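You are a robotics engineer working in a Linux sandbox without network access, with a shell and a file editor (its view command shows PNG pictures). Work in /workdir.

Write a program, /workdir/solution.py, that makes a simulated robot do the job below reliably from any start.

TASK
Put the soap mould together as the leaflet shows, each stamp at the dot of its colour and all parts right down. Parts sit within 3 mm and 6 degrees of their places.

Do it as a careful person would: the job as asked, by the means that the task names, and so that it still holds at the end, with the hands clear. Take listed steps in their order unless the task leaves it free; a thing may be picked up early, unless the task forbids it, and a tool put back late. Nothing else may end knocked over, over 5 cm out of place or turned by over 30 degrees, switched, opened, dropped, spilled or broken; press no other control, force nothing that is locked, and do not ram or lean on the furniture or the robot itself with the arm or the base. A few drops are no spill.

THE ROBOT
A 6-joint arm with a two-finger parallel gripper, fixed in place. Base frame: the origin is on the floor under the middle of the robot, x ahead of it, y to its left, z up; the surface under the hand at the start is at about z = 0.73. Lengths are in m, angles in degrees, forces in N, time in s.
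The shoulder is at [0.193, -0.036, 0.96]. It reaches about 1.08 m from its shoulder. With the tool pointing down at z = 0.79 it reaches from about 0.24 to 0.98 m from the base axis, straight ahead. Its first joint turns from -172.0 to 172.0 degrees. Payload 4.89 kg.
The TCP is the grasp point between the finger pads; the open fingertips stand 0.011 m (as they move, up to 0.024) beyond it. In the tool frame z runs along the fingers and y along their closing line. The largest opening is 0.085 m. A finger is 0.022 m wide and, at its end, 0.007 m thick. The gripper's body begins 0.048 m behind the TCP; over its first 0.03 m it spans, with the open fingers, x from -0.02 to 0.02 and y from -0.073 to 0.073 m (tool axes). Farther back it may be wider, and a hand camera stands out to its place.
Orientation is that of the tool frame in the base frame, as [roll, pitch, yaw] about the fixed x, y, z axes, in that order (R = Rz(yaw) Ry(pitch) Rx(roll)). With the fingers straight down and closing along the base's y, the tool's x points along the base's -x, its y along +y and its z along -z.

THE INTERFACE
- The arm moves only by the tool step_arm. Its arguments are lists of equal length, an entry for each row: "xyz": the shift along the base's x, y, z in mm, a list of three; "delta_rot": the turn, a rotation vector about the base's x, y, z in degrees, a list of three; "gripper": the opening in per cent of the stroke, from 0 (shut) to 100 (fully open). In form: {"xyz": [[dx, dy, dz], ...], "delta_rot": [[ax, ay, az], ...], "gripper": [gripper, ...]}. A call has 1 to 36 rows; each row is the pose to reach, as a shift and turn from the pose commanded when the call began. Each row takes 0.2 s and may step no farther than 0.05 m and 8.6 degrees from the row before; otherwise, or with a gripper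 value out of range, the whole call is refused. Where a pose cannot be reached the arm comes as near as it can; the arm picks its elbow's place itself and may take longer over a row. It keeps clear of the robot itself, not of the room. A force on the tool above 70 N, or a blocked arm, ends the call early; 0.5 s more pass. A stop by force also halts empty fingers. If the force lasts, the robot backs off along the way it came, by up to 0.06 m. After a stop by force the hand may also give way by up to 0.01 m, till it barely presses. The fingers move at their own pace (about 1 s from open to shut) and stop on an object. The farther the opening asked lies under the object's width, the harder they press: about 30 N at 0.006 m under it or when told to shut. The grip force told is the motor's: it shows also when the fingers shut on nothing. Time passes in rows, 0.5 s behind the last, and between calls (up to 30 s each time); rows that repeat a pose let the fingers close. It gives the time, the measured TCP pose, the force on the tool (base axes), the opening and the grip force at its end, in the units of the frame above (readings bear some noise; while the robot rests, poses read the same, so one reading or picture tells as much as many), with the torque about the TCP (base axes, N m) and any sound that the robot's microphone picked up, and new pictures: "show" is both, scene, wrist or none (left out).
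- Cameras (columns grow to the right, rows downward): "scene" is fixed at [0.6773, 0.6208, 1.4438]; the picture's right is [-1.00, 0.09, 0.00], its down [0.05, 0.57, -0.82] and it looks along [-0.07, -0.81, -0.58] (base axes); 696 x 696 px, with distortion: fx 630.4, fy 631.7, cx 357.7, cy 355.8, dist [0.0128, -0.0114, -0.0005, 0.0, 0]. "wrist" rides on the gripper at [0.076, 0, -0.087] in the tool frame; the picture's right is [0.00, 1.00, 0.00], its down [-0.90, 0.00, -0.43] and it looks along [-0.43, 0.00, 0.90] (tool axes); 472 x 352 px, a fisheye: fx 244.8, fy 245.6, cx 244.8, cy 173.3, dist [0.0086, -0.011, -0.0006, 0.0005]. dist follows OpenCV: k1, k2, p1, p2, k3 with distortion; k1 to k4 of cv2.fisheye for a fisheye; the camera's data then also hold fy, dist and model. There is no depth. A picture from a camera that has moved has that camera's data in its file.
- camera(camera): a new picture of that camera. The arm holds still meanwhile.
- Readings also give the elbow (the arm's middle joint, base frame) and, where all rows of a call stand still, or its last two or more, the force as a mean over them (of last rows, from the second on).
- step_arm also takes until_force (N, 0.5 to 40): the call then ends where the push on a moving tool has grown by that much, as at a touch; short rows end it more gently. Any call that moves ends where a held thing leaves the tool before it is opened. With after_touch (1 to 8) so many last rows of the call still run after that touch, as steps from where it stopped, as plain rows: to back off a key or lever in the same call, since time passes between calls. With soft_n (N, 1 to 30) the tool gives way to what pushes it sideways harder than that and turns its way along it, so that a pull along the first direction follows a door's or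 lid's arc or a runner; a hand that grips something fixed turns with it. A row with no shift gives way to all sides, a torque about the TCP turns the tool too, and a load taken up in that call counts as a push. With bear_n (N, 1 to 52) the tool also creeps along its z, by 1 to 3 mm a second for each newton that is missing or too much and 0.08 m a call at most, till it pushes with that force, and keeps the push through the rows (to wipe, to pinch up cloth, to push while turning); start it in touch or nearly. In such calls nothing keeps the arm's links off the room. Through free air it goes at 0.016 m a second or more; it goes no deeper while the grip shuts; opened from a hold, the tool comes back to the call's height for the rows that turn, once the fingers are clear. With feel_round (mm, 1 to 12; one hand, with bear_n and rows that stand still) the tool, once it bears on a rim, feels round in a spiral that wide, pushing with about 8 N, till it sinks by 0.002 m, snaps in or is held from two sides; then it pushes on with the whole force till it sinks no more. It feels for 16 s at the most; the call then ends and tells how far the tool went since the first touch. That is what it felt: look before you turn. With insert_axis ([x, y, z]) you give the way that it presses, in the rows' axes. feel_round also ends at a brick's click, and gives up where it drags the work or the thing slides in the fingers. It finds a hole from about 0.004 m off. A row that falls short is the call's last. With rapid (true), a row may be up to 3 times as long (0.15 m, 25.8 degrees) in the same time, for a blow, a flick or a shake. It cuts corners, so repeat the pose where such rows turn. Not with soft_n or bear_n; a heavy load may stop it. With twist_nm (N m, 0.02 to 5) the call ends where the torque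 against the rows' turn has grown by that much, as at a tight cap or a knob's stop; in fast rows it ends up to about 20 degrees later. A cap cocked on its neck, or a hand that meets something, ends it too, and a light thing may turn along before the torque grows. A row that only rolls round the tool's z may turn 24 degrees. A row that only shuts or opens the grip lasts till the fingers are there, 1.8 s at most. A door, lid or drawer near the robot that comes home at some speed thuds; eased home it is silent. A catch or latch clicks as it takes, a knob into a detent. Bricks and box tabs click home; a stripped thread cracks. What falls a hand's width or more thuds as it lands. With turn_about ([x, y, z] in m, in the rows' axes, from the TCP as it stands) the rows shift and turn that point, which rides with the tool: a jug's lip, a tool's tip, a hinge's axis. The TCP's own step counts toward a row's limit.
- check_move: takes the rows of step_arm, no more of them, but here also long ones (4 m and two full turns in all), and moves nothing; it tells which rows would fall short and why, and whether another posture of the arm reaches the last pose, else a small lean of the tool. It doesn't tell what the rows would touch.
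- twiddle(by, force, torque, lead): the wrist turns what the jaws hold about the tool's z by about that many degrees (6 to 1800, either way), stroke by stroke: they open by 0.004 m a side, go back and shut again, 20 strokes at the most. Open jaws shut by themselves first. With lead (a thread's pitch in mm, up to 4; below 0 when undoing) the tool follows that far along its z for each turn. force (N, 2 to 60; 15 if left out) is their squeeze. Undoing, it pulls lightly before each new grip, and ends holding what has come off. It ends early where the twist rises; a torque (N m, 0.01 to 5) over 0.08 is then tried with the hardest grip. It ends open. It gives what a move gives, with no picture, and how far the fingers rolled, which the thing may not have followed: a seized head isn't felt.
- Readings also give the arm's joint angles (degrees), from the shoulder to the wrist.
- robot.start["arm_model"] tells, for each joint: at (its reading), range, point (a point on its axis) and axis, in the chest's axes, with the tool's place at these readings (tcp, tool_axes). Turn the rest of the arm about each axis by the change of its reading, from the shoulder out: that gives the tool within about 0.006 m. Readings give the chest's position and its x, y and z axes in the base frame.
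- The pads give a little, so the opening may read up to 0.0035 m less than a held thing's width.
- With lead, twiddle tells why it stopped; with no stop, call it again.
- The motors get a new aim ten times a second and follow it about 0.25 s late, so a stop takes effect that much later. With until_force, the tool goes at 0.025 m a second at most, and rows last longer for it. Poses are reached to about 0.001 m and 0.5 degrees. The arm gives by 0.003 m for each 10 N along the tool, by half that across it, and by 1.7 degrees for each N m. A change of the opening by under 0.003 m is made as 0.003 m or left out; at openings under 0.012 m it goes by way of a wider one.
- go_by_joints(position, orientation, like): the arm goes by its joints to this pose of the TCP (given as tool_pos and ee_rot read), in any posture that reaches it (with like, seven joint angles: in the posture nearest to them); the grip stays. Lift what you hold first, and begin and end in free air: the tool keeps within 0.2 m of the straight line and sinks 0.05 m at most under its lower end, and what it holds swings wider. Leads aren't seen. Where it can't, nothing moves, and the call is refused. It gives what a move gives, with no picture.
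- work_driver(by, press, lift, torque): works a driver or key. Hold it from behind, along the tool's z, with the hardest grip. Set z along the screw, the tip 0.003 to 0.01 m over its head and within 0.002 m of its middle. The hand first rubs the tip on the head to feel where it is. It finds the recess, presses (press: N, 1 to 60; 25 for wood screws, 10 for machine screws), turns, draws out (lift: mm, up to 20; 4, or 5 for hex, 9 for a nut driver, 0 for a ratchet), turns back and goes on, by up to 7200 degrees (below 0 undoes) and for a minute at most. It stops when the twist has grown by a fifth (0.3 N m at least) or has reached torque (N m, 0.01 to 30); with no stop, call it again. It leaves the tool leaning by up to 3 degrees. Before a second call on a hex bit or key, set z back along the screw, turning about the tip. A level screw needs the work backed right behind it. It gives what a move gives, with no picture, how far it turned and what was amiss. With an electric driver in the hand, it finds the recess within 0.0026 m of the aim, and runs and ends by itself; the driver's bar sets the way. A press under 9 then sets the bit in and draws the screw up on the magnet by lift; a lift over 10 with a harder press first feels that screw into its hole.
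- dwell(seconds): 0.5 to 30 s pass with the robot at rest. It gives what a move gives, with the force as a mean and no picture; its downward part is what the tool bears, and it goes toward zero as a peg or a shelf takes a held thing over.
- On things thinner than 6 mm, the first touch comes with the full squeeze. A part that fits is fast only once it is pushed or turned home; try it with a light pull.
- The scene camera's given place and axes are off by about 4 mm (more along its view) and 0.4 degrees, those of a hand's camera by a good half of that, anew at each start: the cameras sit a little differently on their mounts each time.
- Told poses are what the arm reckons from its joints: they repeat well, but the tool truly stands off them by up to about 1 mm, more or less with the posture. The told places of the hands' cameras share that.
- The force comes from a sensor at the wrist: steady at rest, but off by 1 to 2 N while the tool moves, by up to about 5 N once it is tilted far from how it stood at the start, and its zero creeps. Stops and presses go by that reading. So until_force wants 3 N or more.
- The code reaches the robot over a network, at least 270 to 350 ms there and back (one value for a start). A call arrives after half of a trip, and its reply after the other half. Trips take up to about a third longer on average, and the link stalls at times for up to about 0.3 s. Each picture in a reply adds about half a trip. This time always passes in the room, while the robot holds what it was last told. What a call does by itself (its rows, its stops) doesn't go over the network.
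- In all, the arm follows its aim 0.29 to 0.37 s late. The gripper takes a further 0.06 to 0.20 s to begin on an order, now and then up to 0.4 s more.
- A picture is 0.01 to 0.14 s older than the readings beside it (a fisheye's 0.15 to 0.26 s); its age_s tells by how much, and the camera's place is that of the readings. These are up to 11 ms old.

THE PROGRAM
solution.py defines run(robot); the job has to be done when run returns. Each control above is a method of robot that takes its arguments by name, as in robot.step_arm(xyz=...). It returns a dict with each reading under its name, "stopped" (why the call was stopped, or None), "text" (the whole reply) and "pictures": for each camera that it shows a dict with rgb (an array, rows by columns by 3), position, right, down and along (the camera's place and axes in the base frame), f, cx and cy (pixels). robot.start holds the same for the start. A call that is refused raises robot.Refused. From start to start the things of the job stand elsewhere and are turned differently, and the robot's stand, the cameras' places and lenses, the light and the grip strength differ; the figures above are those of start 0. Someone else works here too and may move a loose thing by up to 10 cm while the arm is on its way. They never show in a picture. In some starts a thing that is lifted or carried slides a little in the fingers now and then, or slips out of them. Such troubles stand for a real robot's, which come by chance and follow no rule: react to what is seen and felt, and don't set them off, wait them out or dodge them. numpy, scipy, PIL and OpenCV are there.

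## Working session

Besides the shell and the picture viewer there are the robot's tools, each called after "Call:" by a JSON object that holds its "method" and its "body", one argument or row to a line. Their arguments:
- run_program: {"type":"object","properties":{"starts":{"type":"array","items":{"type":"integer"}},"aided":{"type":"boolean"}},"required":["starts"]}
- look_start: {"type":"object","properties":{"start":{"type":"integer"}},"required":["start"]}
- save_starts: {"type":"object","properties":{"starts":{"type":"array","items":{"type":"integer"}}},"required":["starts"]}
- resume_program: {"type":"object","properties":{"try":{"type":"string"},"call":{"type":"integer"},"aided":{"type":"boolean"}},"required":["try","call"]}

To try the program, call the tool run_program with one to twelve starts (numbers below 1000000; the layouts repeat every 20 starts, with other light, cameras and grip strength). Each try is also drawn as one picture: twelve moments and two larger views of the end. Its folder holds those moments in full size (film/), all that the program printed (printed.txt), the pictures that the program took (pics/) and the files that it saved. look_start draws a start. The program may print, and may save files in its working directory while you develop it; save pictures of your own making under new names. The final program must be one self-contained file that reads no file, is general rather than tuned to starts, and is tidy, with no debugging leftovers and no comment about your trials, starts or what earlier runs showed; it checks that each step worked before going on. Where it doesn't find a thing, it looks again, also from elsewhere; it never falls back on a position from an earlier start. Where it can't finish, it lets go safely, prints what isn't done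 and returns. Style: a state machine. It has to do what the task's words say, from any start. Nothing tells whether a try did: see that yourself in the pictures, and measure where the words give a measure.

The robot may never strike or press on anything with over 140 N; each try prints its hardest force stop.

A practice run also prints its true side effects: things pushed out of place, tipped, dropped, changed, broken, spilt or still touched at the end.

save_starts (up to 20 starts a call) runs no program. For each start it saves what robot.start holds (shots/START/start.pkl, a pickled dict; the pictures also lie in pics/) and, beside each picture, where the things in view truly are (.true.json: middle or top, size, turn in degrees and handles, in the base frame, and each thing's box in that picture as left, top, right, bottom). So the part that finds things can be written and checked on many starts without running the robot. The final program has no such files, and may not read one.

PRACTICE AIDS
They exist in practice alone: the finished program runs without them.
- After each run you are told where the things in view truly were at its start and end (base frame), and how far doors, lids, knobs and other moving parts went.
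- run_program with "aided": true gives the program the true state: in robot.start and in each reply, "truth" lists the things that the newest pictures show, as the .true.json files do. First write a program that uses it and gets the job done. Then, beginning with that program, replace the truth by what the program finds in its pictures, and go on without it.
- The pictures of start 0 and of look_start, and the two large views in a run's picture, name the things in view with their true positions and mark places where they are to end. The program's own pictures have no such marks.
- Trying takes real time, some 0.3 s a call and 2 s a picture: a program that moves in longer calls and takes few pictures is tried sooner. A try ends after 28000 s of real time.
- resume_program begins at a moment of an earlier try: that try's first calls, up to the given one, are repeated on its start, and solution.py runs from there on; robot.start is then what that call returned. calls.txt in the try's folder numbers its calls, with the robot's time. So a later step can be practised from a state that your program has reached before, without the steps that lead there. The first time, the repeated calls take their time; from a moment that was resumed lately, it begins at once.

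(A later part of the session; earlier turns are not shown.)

Call:
{"method": "run_program", "body": {
  "starts": [31,32,33,35,37,38,39,43,46,49],
  "aided": true
}}

```text
start 31: the program ran to its end; ended at 1668 s after 759 calls; force stops 0; side effects: none; picture: runs/015_start31/film.png
truly, at the start (base frame, m): soap mould bed middle [0.622, -0.229, 0.741], turned -134.0 degrees; purple soap stamp middle [0.275, -0.504, 0.743], turned 165.0 degrees; green soap stamp middle [0.342, -0.305, 0.749], turned -84.0 degrees; yellow soap stamp middle [0.393, -0.365, 0.749], turned -39.0 degrees; pink soap stamp middle [0.262, -0.408, 0.749], turned -39.0 degrees; long mould wall middle [0.874, 0.174, 0.745], turned 129.0 degrees; short mould wall middle [0.725, 0.053, 0.762], turned 31.0 degrees; brass yoke middle [0.707, 0.01, 0.758], turned -129.0 degrees; long mould wall middle [0.837, 0.059, 0.764], turned -39.0 degrees; short mould wall middle [0.909, -0.147, 0.75], turned -51.0 degrees; brass yoke middle [0.778, -0.26, 0.746], turned 2.0 degrees; white divider middle [0.469, -0.401, 0.77], turned -129.0 degrees; white divider middle [0.429, -0.451, 0.77], turned -129.0 degrees; white divider middle [0.388, -0.502, 0.77], turned -129.0 degrees; red locking pin middle [0.542, -0.438, 0.777], turned -129.0 degrees; red locking pin middle [0.508, -0.48, 0.777], turned -129.0 degrees
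truly, at the end (base frame, m): soap mould bed middle [0.622, -0.229, 0.741], turned -134.0 degrees; purple soap stamp middle [0.673, -0.178, 0.754], turned -135.0 degrees; green soap stamp middle [0.639, -0.212, 0.754], turned -135.0 degrees; yellow soap stamp middle [0.606, -0.246, 0.754], turned 45.0 degrees; pink soap stamp middle [0.572, -0.28, 0.754], turned 45.0 degrees; long mould wall middle [0.597, -0.204, 0.769], turned -134.0 degrees; short mould wall middle [0.692, -0.158, 0.772], turned 45.0 degrees; brass yoke middle [0.553, -0.301, 0.786], turned 45.0 degrees; long mould wall middle [0.648, -0.255, 0.769], turned 46.0 degrees; short mould wall middle [0.552, -0.3, 0.772], turned -135.0 degrees; brass yoke middle [0.693, -0.157, 0.786], turned 45.0 degrees; white divider middle [0.589, -0.263, 0.78], turned -135.0 degrees; white divider middle [0.623, -0.229, 0.78], turned -135.0 degrees; white divider middle [0.656, -0.195, 0.78], turned -135.0 degrees; red locking pin middle [0.51, -0.292, 0.773], turned -105.0 degrees; red locking pin middle [0.562, -0.343, 0.773], turned -107.0 degrees
insert: the long wall does not go into its seat
inspect: no free way
survey: no free way
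carry: the yoke slipped out of the fingers
The mould is put together.
end calls 759 pics 267 t 1668 cpu 169 loose 0 setbacks 10 MB 237

start 32: the program ran to its end; ended at 1622 s after 744 calls; force stops 0; side effects: none; picture: runs/015_start32/film.png
truly, at the start (base frame, m): soap mould bed middle [0.68, -0.486, 0.741], turned -137.0 degrees; purple soap stamp middle [0.339, -0.619, 0.749], turned -70.0 degrees; green soap stamp middle [0.379, -0.497, 0.747], turned 45.0 degrees; yellow soap stamp middle [0.465, -0.575, 0.749], turned 134.0 degrees; pink soap stamp middle [0.27, -0.581, 0.74], turned 115.0 degrees; long mould wall middle [1.015, -0.138, 0.745], turned 117.0 degrees; short mould wall middle [0.872, -0.289, 0.762], turned -65.0 degrees; brass yoke middle [0.79, -0.225, 0.758], turned -157.0 degrees; long mould wall middle [0.899, -0.213, 0.764], turned -45.0 degrees; short mould wall middle [0.828, -0.385, 0.742], turned -135.0 degrees; brass yoke middle [0.683, -0.254, 0.746], turned 50.0 degrees; white divider middle [0.509, -0.643, 0.77], turned -135.0 degrees; white divider middle [0.463, -0.689, 0.77], turned -135.0 degrees; white divider middle [0.417, -0.735, 0.77], turned -135.0 degrees; red locking pin middle [0.577, -0.688, 0.777], turned -135.0 degrees; red locking pin middle [0.539, -0.727, 0.777], turned -135.0 degrees
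truly, at the end (base frame, m): soap mould bed middle [0.68, -0.486, 0.741], turned -137.0 degrees; purple soap stamp middle [0.732, -0.437, 0.754], turned 43.0 degrees; green soap stamp middle [0.697, -0.47, 0.754], turned 43.0 degrees; yellow soap stamp middle [0.662, -0.502, 0.754], turned -137.0 degrees; pink soap stamp middle [0.627, -0.535, 0.754], turned 43.0 degrees; long mould wall middle [0.704, -0.512, 0.769], turned 43.0 degrees; short mould wall middle [0.607, -0.554, 0.772], turned -137.0 degrees; brass yoke middle [0.607, -0.553, 0.786], turned -137.0 degrees; long mould wall middle [0.655, -0.459, 0.769], turned -137.0 degrees; short mould wall middle [0.753, -0.418, 0.772], turned -137.0 degrees; brass yoke middle [0.753, -0.417, 0.786], turned 43.0 degrees; white divider middle [0.645, -0.517, 0.78], turned -137.0 degrees; white divider middle [0.679, -0.485, 0.78], turned -137.0 degrees; white divider middle [0.715, -0.453, 0.78], turned -137.0 degrees; red locking pin middle [0.614, -0.597, 0.773], turned -129.0 degrees; red locking pin middle [0.746, -0.375, 0.773], turned -109.0 degrees
insert: the pink stamp does not go into its seat
The mould is put together.
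end calls 744 pics 246 t 1622 cpu 136 loose 0 setbacks 2 MB 228

start 33: the program ran to its end; ended at 1038 s after 520 calls; force stops 0; side effects: none; picture: runs/015_start33/film.png
truly, at the start (base frame, m): soap mould bed middle [0.715, -0.304, 0.741], turned -137.0 degrees; purple soap stamp middle [0.334, -0.566, 0.74], turned -25.0 degrees; green soap stamp middle [0.382, -0.335, 0.74], turned 119.0 degrees; yellow soap stamp middle [0.469, -0.438, 0.749], turned -47.0 degrees; pink soap stamp middle [0.284, -0.486, 0.746], turned -5.0 degrees; long mould wall middle [1.032, 0.051, 0.738], turned 122.0 degrees; short mould wall middle [0.821, -0.009, 0.762], turned -135.0 degrees; brass yoke middle [0.801, -0.094, 0.752], turned 3.0 degrees; long mould wall middle [0.913, -0.017, 0.764], turned -45.0 degrees; short mould wall middle [0.942, -0.223, 0.757], turned -167.0 degrees; brass yoke middle [0.697, -0.107, 0.746], turned 132.0 degrees; white divider middle [0.54, -0.484, 0.77], turned -137.0 degrees; white divider middle [0.492, -0.528, 0.77], turned -137.0 degrees; white divider middle [0.445, -0.573, 0.77], turned -137.0 degrees; red locking pin middle [0.606, -0.531, 0.777], turned -137.0 degrees; red locking pin middle [0.567, -0.568, 0.777], turned -137.0 degrees
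truly, at the end (base frame, m): soap mould bed middle [0.715, -0.304, 0.741], turned -137.0 degrees; purple soap stamp middle [0.767, -0.255, 0.754], turned 43.0 degrees; green soap stamp middle [0.732, -0.288, 0.754], turned -137.0 degrees; yellow soap stamp middle [0.697, -0.321, 0.754], turned 43.0 degrees; pink soap stamp middle [0.662, -0.354, 0.754], turned 43.0 degrees; long mould wall middle [1.032, 0.051, 0.738], turned 122.0 degrees; short mould wall middle [0.821, -0.009, 0.762], turned -135.0 degrees; brass yoke middle [0.801, -0.094, 0.752], turned 3.0 degrees; long mould wall middle [0.69, -0.278, 0.769], turned -137.0 degrees; short mould wall middle [0.942, -0.223, 0.757], turned -167.0 degrees; brass yoke middle [0.697, -0.107, 0.746], turned 132.0 degrees; white divider middle [0.54, -0.484, 0.77], turned -137.0 degrees; white divider middle [0.492, -0.528, 0.77], turned -137.0 degrees; white divider middle [0.445, -0.573, 0.77], turned -137.0 degrees; red locking pin middle [0.606, -0.531, 0.777], turned -137.0 degrees; red locking pin middle [0.567, -0.568, 0.777], turned -137.0 degrees
choose: no long wall is in sight
Not done: long wall, pin, pin, pin, pin, short wall, short wall, divider, divider, divider, yoke, yoke
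end calls 520 pics 231 t 1037 cpu 78 loose 11 setbacks 14 MB 245

start 35: the program ran to its end; ended at 2714 s after 1202 calls; force stops 0; side effects: sm side1 on the floor; sm pin0 on the floor; sm pin1 on the floor; sm side0 is still touched; picture: runs/015_start35/film.png
truly, at the start (base frame, m): soap mould bed middle [0.691, -0.361, 0.741], turned -140.0 degrees; purple soap stamp middle [0.326, -0.594, 0.743], turned -122.0 degrees; green soap stamp middle [0.396, -0.433, 0.749], turned -81.0 degrees; yellow soap stamp middle [0.473, -0.493, 0.749], turned -45.0 degrees; pink soap stamp middle [0.359, -0.507, 0.749], turned -45.0 degrees; long mould wall middle [0.986, -0.009, 0.761], turned 173.0 degrees; short mould wall middle [0.732, -0.182, 0.736], turned 176.0 degrees; brass yoke middle [0.964, -0.29, 0.746], turned 121.0 degrees; long mould wall middle [0.916, -0.102, 0.764], turned -45.0 degrees; short mould wall middle [0.896, -0.212, 0.762], turned -120.0 degrees; brass yoke middle [0.893, -0.394, 0.746], turned -9.0 degrees; white divider middle [0.545, -0.537, 0.77], turned -135.0 degrees; white divider middle [0.499, -0.583, 0.77], turned -135.0 degrees; white divider middle [0.453, -0.629, 0.77], turned -135.0 degrees; red locking pin middle [0.613, -0.582, 0.777], turned -135.0 degrees; red locking pin middle [0.574, -0.621, 0.777], turned -135.0 degrees
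truly, at the end (base frame, m): soap mould bed middle [0.692, -0.361, 0.741], turned -140.0 degrees; purple soap stamp middle [0.747, -0.315, 0.754], turned -140.0 degrees; green soap stamp middle [0.71, -0.345, 0.754], turned 40.0 degrees; yellow soap stamp middle [0.673, -0.376, 0.754], turned 40.0 degrees; pink soap stamp middle [0.635, -0.407, 0.754], turned 40.0 degrees; long mould wall middle [0.668, -0.334, 0.807], turned -140.0 degrees; short mould wall middle [0.768, -0.298, 0.772], turned 41.0 degrees; brass yoke middle [0.964, -0.29, 0.746], turned 121.0 degrees; long mould wall middle [0.514, -0.267, 0.009], turned 62.0 degrees; short mould wall middle [0.615, -0.426, 0.772], turned -140.0 degrees; brass yoke middle [0.893, -0.394, 0.746], turned -9.0 degrees; white divider middle [0.678, -0.382, 0.766], turned 45.0 degrees; white divider middle [0.646, -0.399, 0.777], turned 40.0 degrees; white divider middle [0.718, -0.339, 0.763], turned -139.0 degrees; red locking pin middle [0.555, -0.155, 0.007], turned 63.0 degrees; red locking pin middle [0.573, -0.414, 0.818], turned 65.0 degrees
set_down: stopped while drawing back (out of reach)
verify: the divider may not sit right
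inspect: the divider has been moved
the pin may not sit right
line_up: the way down is not free (stopped in row 5: the force on the tool changed by as much as was asked; th
inspect: the divider is not where it was
end calls 1202 pics 423 t 2714 cpu 311 loose 7 setbacks 28 MB 341

start 37: the program ran to its end; ended at 1859 s after 880 calls; force stops 0; side effects: none; picture: runs/015_start37/film.png
truly, at the start (base frame, m): soap mould bed middle [0.57, -0.379, 0.741], turned -143.0 degrees; purple soap stamp middle [0.219, -0.631, 0.743], turned -152.0 degrees; green soap stamp middle [0.258, -0.441, 0.749], turned 133.0 degrees; yellow soap stamp middle [0.331, -0.493, 0.749], turned -45.0 degrees; pink soap stamp middle [0.163, -0.561, 0.746], turned -156.0 degrees; long mould wall middle [0.824, -0.083, 0.764], turned 137.0 degrees; short mould wall middle [0.713, -0.157, 0.762], turned 153.0 degrees; brass yoke middle [0.64, -0.121, 0.758], turned -136.0 degrees; long mould wall middle [0.775, -0.088, 0.764], turned -46.0 degrees; short mould wall middle [0.712, -0.269, 0.736], turned -128.0 degrees; brass yoke middle [0.761, -0.391, 0.746], turned 82.0 degrees; white divider middle [0.403, -0.537, 0.77], turned -135.0 degrees; white divider middle [0.357, -0.583, 0.77], turned -135.0 degrees; white divider middle [0.311, -0.629, 0.77], turned -135.0 degrees; red locking pin middle [0.471, -0.582, 0.777], turned -135.0 degrees; red locking pin middle [0.433, -0.621, 0.777], turned -135.0 degrees
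truly, at the end (base frame, m): soap mould bed middle [0.569, -0.38, 0.741], turned -143.0 degrees; purple soap stamp middle [0.627, -0.336, 0.754], turned -143.0 degrees; green soap stamp middle [0.588, -0.365, 0.754], turned -143.0 degrees; yellow soap stamp middle [0.55, -0.394, 0.754], turned -143.0 degrees; pink soap stamp middle [0.512, -0.423, 0.754], turned -143.0 degrees; long mould wall middle [0.548, -0.351, 0.769], turned 37.0 degrees; short mould wall middle [0.507, -0.441, 0.767], turned 55.0 degrees; brass yoke middle [0.64, -0.121, 0.758], turned -136.0 degrees; long mould wall middle [0.497, -0.194, 0.868], turned 14.0 degrees; short mould wall middle [0.712, -0.269, 0.736], turned -128.0 degrees; brass yoke middle [0.761, -0.391, 0.746], turned 82.0 degrees; white divider middle [0.403, -0.537, 0.77], turned -135.0 degrees; white divider middle [0.357, -0.583, 0.77], turned -135.0 degrees; white divider middle [0.311, -0.629, 0.77], turned -135.0 degrees; red locking pin middle [0.497, -0.191, 0.992], turned -174.0 degrees; red locking pin middle [0.449, -0.426, 0.773], turned -127.0 degrees
lift: the yellow stamp slipped out of the fingers
insert: stopped while drawing back (out of reach)
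insert: the long wall does not go into its seat
verify: the short wall may not sit right
inspect: no way to take the short wall
the long wall may not sit right
Not done: long wall, pin, pin, short wall, divider, divider, divider, yoke, yoke
end calls 880 pics 325 t 1858 cpu 193 loose 9 setbacks 19 MB 277

start 38: the program ran to its end; ended at 1543 s after 709 calls; force stops 0; side effects: none; picture: runs/015_start38/film.png
truly, at the start (base frame, m): soap mould bed middle [0.765, -0.374, 0.741], turned -135.0 degrees; purple soap stamp middle [0.433, -0.666, 0.737], turned 96.0 degrees; green soap stamp middle [0.434, -0.464, 0.749], turned -72.0 degrees; yellow soap stamp middle [0.502, -0.524, 0.749], turned 151.0 degrees; pink soap stamp middle [0.405, -0.564, 0.749], turned 162.0 degrees; long mould wall middle [1.073, 0.015, 0.76], turned -87.0 degrees; short mould wall middle [0.891, -0.072, 0.762], turned 42.0 degrees; brass yoke middle [0.899, -0.152, 0.758], turned 52.0 degrees; long mould wall middle [0.986, -0.102, 0.764], turned -45.0 degrees; short mould wall middle [1.057, -0.265, 0.75], turned -59.0 degrees; brass yoke middle [0.788, -0.169, 0.752], turned 166.0 degrees; white divider middle [0.615, -0.537, 0.77], turned -135.0 degrees; white divider middle [0.569, -0.583, 0.77], turned -135.0 degrees; white divider middle [0.524, -0.629, 0.77], turned -135.0 degrees; red locking pin middle [0.683, -0.582, 0.777], turned -135.0 degrees; red locking pin middle [0.645, -0.621, 0.777], turned -135.0 degrees
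truly, at the end (base frame, m): soap mould bed middle [0.765, -0.374, 0.741], turned -135.0 degrees; purple soap stamp middle [0.816, -0.323, 0.754], turned -135.0 degrees; green soap stamp middle [0.782, -0.357, 0.754], turned 45.0 degrees; yellow soap stamp middle [0.747, -0.391, 0.754], turned -135.0 degrees; pink soap stamp middle [0.713, -0.425, 0.754], turned -135.0 degrees; long mould wall middle [0.79, -0.399, 0.769], turned 45.0 degrees; short mould wall middle [0.835, -0.303, 0.772], turned 45.0 degrees; brass yoke middle [0.835, -0.304, 0.786], turned 45.0 degrees; long mould wall middle [0.739, -0.348, 0.769], turned -135.0 degrees; short mould wall middle [0.693, -0.444, 0.772], turned 45.0 degrees; brass yoke middle [0.694, -0.444, 0.786], turned -135.0 degrees; white divider middle [0.73, -0.408, 0.78], turned -135.0 degrees; white divider middle [0.764, -0.374, 0.78], turned -135.0 degrees; white divider middle [0.796, -0.34, 0.802], turned -135.0 degrees; red locking pin middle [0.827, -0.261, 0.773], turned -114.0 degrees; red locking pin middle [0.703, -0.487, 0.773], turned -122.0 degrees
inspect: the long wall has been moved
inspect: the short wall has been moved
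The mould is put together.
end calls 709 pics 255 t 1542 cpu 147 loose 0 setbacks 2 MB 309

start 39: the program ran to its end; ended at 2293 s after 1004 calls; force stops 0; side effects: none; picture: runs/015_start39/film.png
truly, at the start (base frame, m): soap mould bed middle [0.735, -0.325, 0.741], turned -135.0 degrees; purple soap stamp middle [0.39, -0.588, 0.745], turned 161.0 degrees; green soap stamp middle [0.406, -0.451, 0.749], turned 145.0 degrees; yellow soap stamp middle [0.479, -0.402, 0.749], turned -15.0 degrees; pink soap stamp middle [0.314, -0.502, 0.746], turned 111.0 degrees; long mould wall middle [1.039, 0.035, 0.752], turned 150.0 degrees; short mould wall middle [0.831, -0.057, 0.762], turned 39.0 degrees; brass yoke middle [0.825, -0.096, 0.758], turned -137.0 degrees; long mould wall middle [0.961, -0.066, 0.764], turned -47.0 degrees; short mould wall middle [0.729, -0.185, 0.75], turned -81.0 degrees; brass yoke middle [1.014, -0.24, 0.736], turned -34.0 degrees; white divider middle [0.582, -0.51, 0.77], turned -136.0 degrees; white divider middle [0.536, -0.555, 0.77], turned -136.0 degrees; white divider middle [0.489, -0.6, 0.77], turned -136.0 degrees; red locking pin middle [0.65, -0.556, 0.777], turned -136.0 degrees; red locking pin middle [0.611, -0.594, 0.777], turned -136.0 degrees
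truly, at the end (base frame, m): soap mould bed middle [0.735, -0.325, 0.741], turned -135.0 degrees; purple soap stamp middle [0.786, -0.274, 0.754], turned -135.0 degrees; green soap stamp middle [0.753, -0.309, 0.754], turned -135.0 degrees; yellow soap stamp middle [0.718, -0.342, 0.754], turned 45.0 degrees; pink soap stamp middle [0.685, -0.376, 0.754], turned 45.0 degrees; long mould wall middle [0.761, -0.351, 0.769], turned 45.0 degrees; short mould wall middle [0.807, -0.255, 0.772], turned 45.0 degrees; brass yoke middle [0.806, -0.255, 0.786], turned -135.0 degrees; long mould wall middle [0.71, -0.3, 0.769], turned -135.0 degrees; short mould wall middle [0.665, -0.396, 0.772], turned -134.0 degrees; brass yoke middle [0.232, -0.596, 0.777], turned 45.0 degrees; white divider middle [0.701, -0.359, 0.78], turned -135.0 degrees; white divider middle [0.736, -0.326, 0.78], turned -135.0 degrees; white divider middle [0.77, -0.292, 0.78], turned -135.0 degrees; red locking pin middle [0.673, -0.439, 0.773], turned -135.0 degrees; red locking pin middle [0.622, -0.387, 0.773], turned -127.0 degrees
pick: no free way
Not done: yoke
end calls 1004 pics 390 t 2293 cpu 296 loose 1 setbacks 14 MB 254

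start 43: the program ran to its end; ended at 1452 s after 680 calls; force stops 0; side effects: none; picture: runs/015_start43/film.png
truly, at the start (base frame, m): soap mould bed middle [0.736, -0.325, 0.741], turned -135.0 degrees; purple soap stamp middle [0.444, -0.512, 0.749], turned 23.0 degrees; green soap stamp middle [0.482, -0.31, 0.74], turned -52.0 degrees; yellow soap stamp middle [0.521, -0.414, 0.749], turned 25.0 degrees; pink soap stamp middle [0.392, -0.438, 0.749], turned -3.0 degrees; long mould wall middle [1.026, 0.026, 0.762], turned -20.0 degrees; short mould wall middle [0.741, -0.162, 0.75], turned -120.0 degrees; brass yoke middle [0.612, -0.256, 0.746], turned 168.0 degrees; long mould wall middle [0.966, -0.071, 0.764], turned -53.0 degrees; short mould wall middle [0.976, -0.297, 0.736], turned 28.0 degrees; brass yoke middle [0.905, -0.401, 0.746], turned 35.0 degrees; white divider middle [0.58, -0.502, 0.77], turned -135.0 degrees; white divider middle [0.534, -0.548, 0.77], turned -135.0 degrees; white divider middle [0.488, -0.594, 0.77], turned -135.0 degrees; red locking pin middle [0.648, -0.547, 0.777], turned -135.0 degrees; red locking pin middle [0.61, -0.585, 0.777], turned -135.0 degrees
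truly, at the end (base frame, m): soap mould bed middle [0.736, -0.325, 0.741], turned -135.0 degrees; purple soap stamp middle [0.786, -0.274, 0.754], turned 45.0 degrees; green soap stamp middle [0.752, -0.308, 0.754], turned 45.0 degrees; yellow soap stamp middle [0.718, -0.342, 0.754], turned 45.0 degrees; pink soap stamp middle [0.685, -0.376, 0.754], turned 45.0 degrees; long mould wall middle [0.761, -0.35, 0.769], turned 45.0 degrees; short mould wall middle [0.665, -0.396, 0.772], turned -135.0 degrees; brass yoke middle [0.807, -0.254, 0.786], turned -135.0 degrees; long mould wall middle [0.71, -0.3, 0.769], turned -135.0 degrees; short mould wall middle [0.806, -0.254, 0.772], turned -135.0 degrees; brass yoke middle [0.664, -0.395, 0.786], turned -135.0 degrees; white divider middle [0.701, -0.359, 0.78], turned -135.0 degrees; white divider middle [0.735, -0.325, 0.78], turned -135.0 degrees; white divider middle [0.77, -0.291, 0.78], turned -135.0 degrees; red locking pin middle [0.622, -0.387, 0.773], turned -128.0 degrees; red locking pin middle [0.797, -0.212, 0.773], turned -97.0 degrees
The mould is put together.
end calls 680 pics 225 t 1452 cpu 131 loose 0 setbacks 0 MB 259

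start 46: the program ran to its end; ended at 1418 s after 712 calls; force stops 0; side effects: none; picture: runs/015_start46/film.png
truly, at the start (base frame, m): soap mould bed middle [0.721, -0.321, 0.741], turned -140.0 degrees; purple soap stamp middle [0.436, -0.623, 0.746], turned 80.0 degrees; green soap stamp middle [0.457, -0.408, 0.749], turned -45.0 degrees; yellow soap stamp middle [0.508, -0.458, 0.749], turned -45.0 degrees; pink soap stamp middle [0.311, -0.483, 0.744], turned 33.0 degrees; long mould wall middle [1.05, 0.01, 0.745], turned 116.0 degrees; short mould wall middle [1.005, -0.264, 0.736], turned 16.0 degrees; brass yoke middle [0.922, -0.205, 0.752], turned -45.0 degrees; long mould wall middle [0.957, -0.07, 0.764], turned -51.0 degrees; short mould wall middle [0.906, -0.142, 0.762], turned 22.0 degrees; brass yoke middle [0.895, -0.366, 0.746], turned 126.0 degrees; white divider middle [0.58, -0.502, 0.77], turned -135.0 degrees; white divider middle [0.534, -0.548, 0.77], turned -135.0 degrees; white divider middle [0.488, -0.594, 0.77], turned -135.0 degrees; red locking pin middle [0.648, -0.547, 0.777], turned -135.0 degrees; red locking pin middle [0.61, -0.585, 0.777], turned -135.0 degrees
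truly, at the end (base frame, m): soap mould bed middle [0.721, -0.321, 0.741], turned -140.0 degrees; purple soap stamp middle [0.777, -0.275, 0.754], turned 39.0 degrees; green soap stamp middle [0.74, -0.305, 0.754], turned 40.0 degrees; yellow soap stamp middle [0.702, -0.336, 0.754], turned 40.0 degrees; pink soap stamp middle [0.666, -0.367, 0.754], turned 40.0 degrees; long mould wall middle [1.05, 0.01, 0.745], turned 116.0 degrees; short mould wall middle [1.005, -0.264, 0.736], turned 16.0 degrees; brass yoke middle [0.922, -0.205, 0.752], turned -45.0 degrees; long mould wall middle [0.698, -0.293, 0.769], turned -140.0 degrees; short mould wall middle [0.906, -0.142, 0.762], turned 22.0 degrees; brass yoke middle [0.895, -0.366, 0.746], turned 126.0 degrees; white divider middle [0.58, -0.502, 0.77], turned -135.0 degrees; white divider middle [0.534, -0.548, 0.77], turned -135.0 degrees; white divider middle [0.488, -0.594, 0.77], turned -135.0 degrees; red locking pin middle [0.648, -0.547, 0.777], turned -135.0 degrees; red locking pin middle [0.61, -0.585, 0.777], turned -135.0 degrees
pick: no free way
inspect: no way to take the long wall
Not done: long wall, pin, pin, pin, pin, short wall, short wall, divider, divider, divider, yoke, yoke
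end calls 712 pics 317 t 1418 cpu 124 loose 12 setbacks 16 MB 298

start 49: the program ran to its end; ended at 1688 s after 779 calls; force stops 0; side effects: none; picture: runs/015_start49/film.png
truly, at the start (base frame, m): soap mould bed middle [0.703, -0.357, 0.741], turned -133.0 degrees; purple soap stamp middle [0.408, -0.537, 0.749], turned -146.0 degrees; green soap stamp middle [0.422, -0.443, 0.749], turned -45.0 degrees; yellow soap stamp middle [0.521, -0.452, 0.749], turned -140.0 degrees; pink soap stamp middle [0.315, -0.555, 0.749], turned -102.0 degrees; long mould wall middle [1.025, -0.057, 0.752], turned -46.0 degrees; short mould wall middle [0.849, -0.107, 0.762], turned 38.0 degrees; brass yoke middle [0.645, -0.229, 0.746], turned 34.0 degrees; long mould wall middle [0.916, -0.103, 0.764], turned -45.0 degrees; short mould wall middle [0.855, -0.384, 0.75], turned 42.0 degrees; brass yoke middle [0.936, -0.311, 0.736], turned 61.0 degrees; white divider middle [0.544, -0.537, 0.77], turned -135.0 degrees; white divider middle [0.499, -0.583, 0.77], turned -135.0 degrees; white divider middle [0.453, -0.629, 0.77], turned -135.0 degrees; red locking pin middle [0.612, -0.583, 0.777], turned -135.0 degrees; red locking pin middle [0.574, -0.621, 0.777], turned -135.0 degrees
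truly, at the end (base frame, m): soap mould bed middle [0.703, -0.357, 0.741], turned -133.0 degrees; purple soap stamp middle [0.753, -0.304, 0.754], turned -133.0 degrees; green soap stamp middle [0.72, -0.339, 0.754], turned 47.0 degrees; yellow soap stamp middle [0.687, -0.374, 0.754], turned -134.0 degrees; pink soap stamp middle [0.653, -0.409, 0.754], turned -134.0 degrees; long mould wall middle [0.729, -0.381, 0.769], turned 47.0 degrees; short mould wall middle [0.635, -0.43, 0.772], turned 47.0 degrees; brass yoke middle [0.772, -0.284, 0.786], turned 46.0 degrees; long mould wall middle [0.677, -0.332, 0.769], turned -133.0 degrees; short mould wall middle [0.772, -0.285, 0.772], turned 47.0 degrees; brass yoke middle [0.635, -0.43, 0.786], turned -133.0 degrees; white divider middle [0.67, -0.392, 0.78], turned -133.0 degrees; white divider middle [0.703, -0.357, 0.78], turned -133.0 degrees; white divider middle [0.736, -0.322, 0.78], turned -133.0 degrees; red locking pin middle [0.592, -0.422, 0.773], turned -141.0 degrees; red locking pin middle [0.762, -0.242, 0.773], turned -114.0 degrees
lift: the green stamp slipped out of the fingers
carry: the pink stamp slipped out of the fingers
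lift: the long wall slipped out of the fingers
verify: the short wall may not sit right
set_down: the place is not free (stopped in row 16: the force on the tool changed by as much as was asked; the
The mould is put together.
end calls 779 pics 271 t 1688 cpu 202 loose 0 setbacks 5 MB 245
```

```bash
cd /workdir && wc -l dev/src/* solution.py && ls runs | tail -30
```

```text
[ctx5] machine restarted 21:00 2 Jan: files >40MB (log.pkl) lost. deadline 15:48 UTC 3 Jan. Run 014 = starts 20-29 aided
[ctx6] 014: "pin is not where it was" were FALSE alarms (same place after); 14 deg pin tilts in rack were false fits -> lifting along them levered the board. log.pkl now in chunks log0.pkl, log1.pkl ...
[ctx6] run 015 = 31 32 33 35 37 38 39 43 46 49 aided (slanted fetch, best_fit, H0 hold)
  2143 solution.py
  2143 totalwc: 'dev/src/*': No such file or directory
```

```bash
cd /workdir && cat dev/src/h_job.py
```

```text
cat: dev/src/h_job.py: No such file or directory
```

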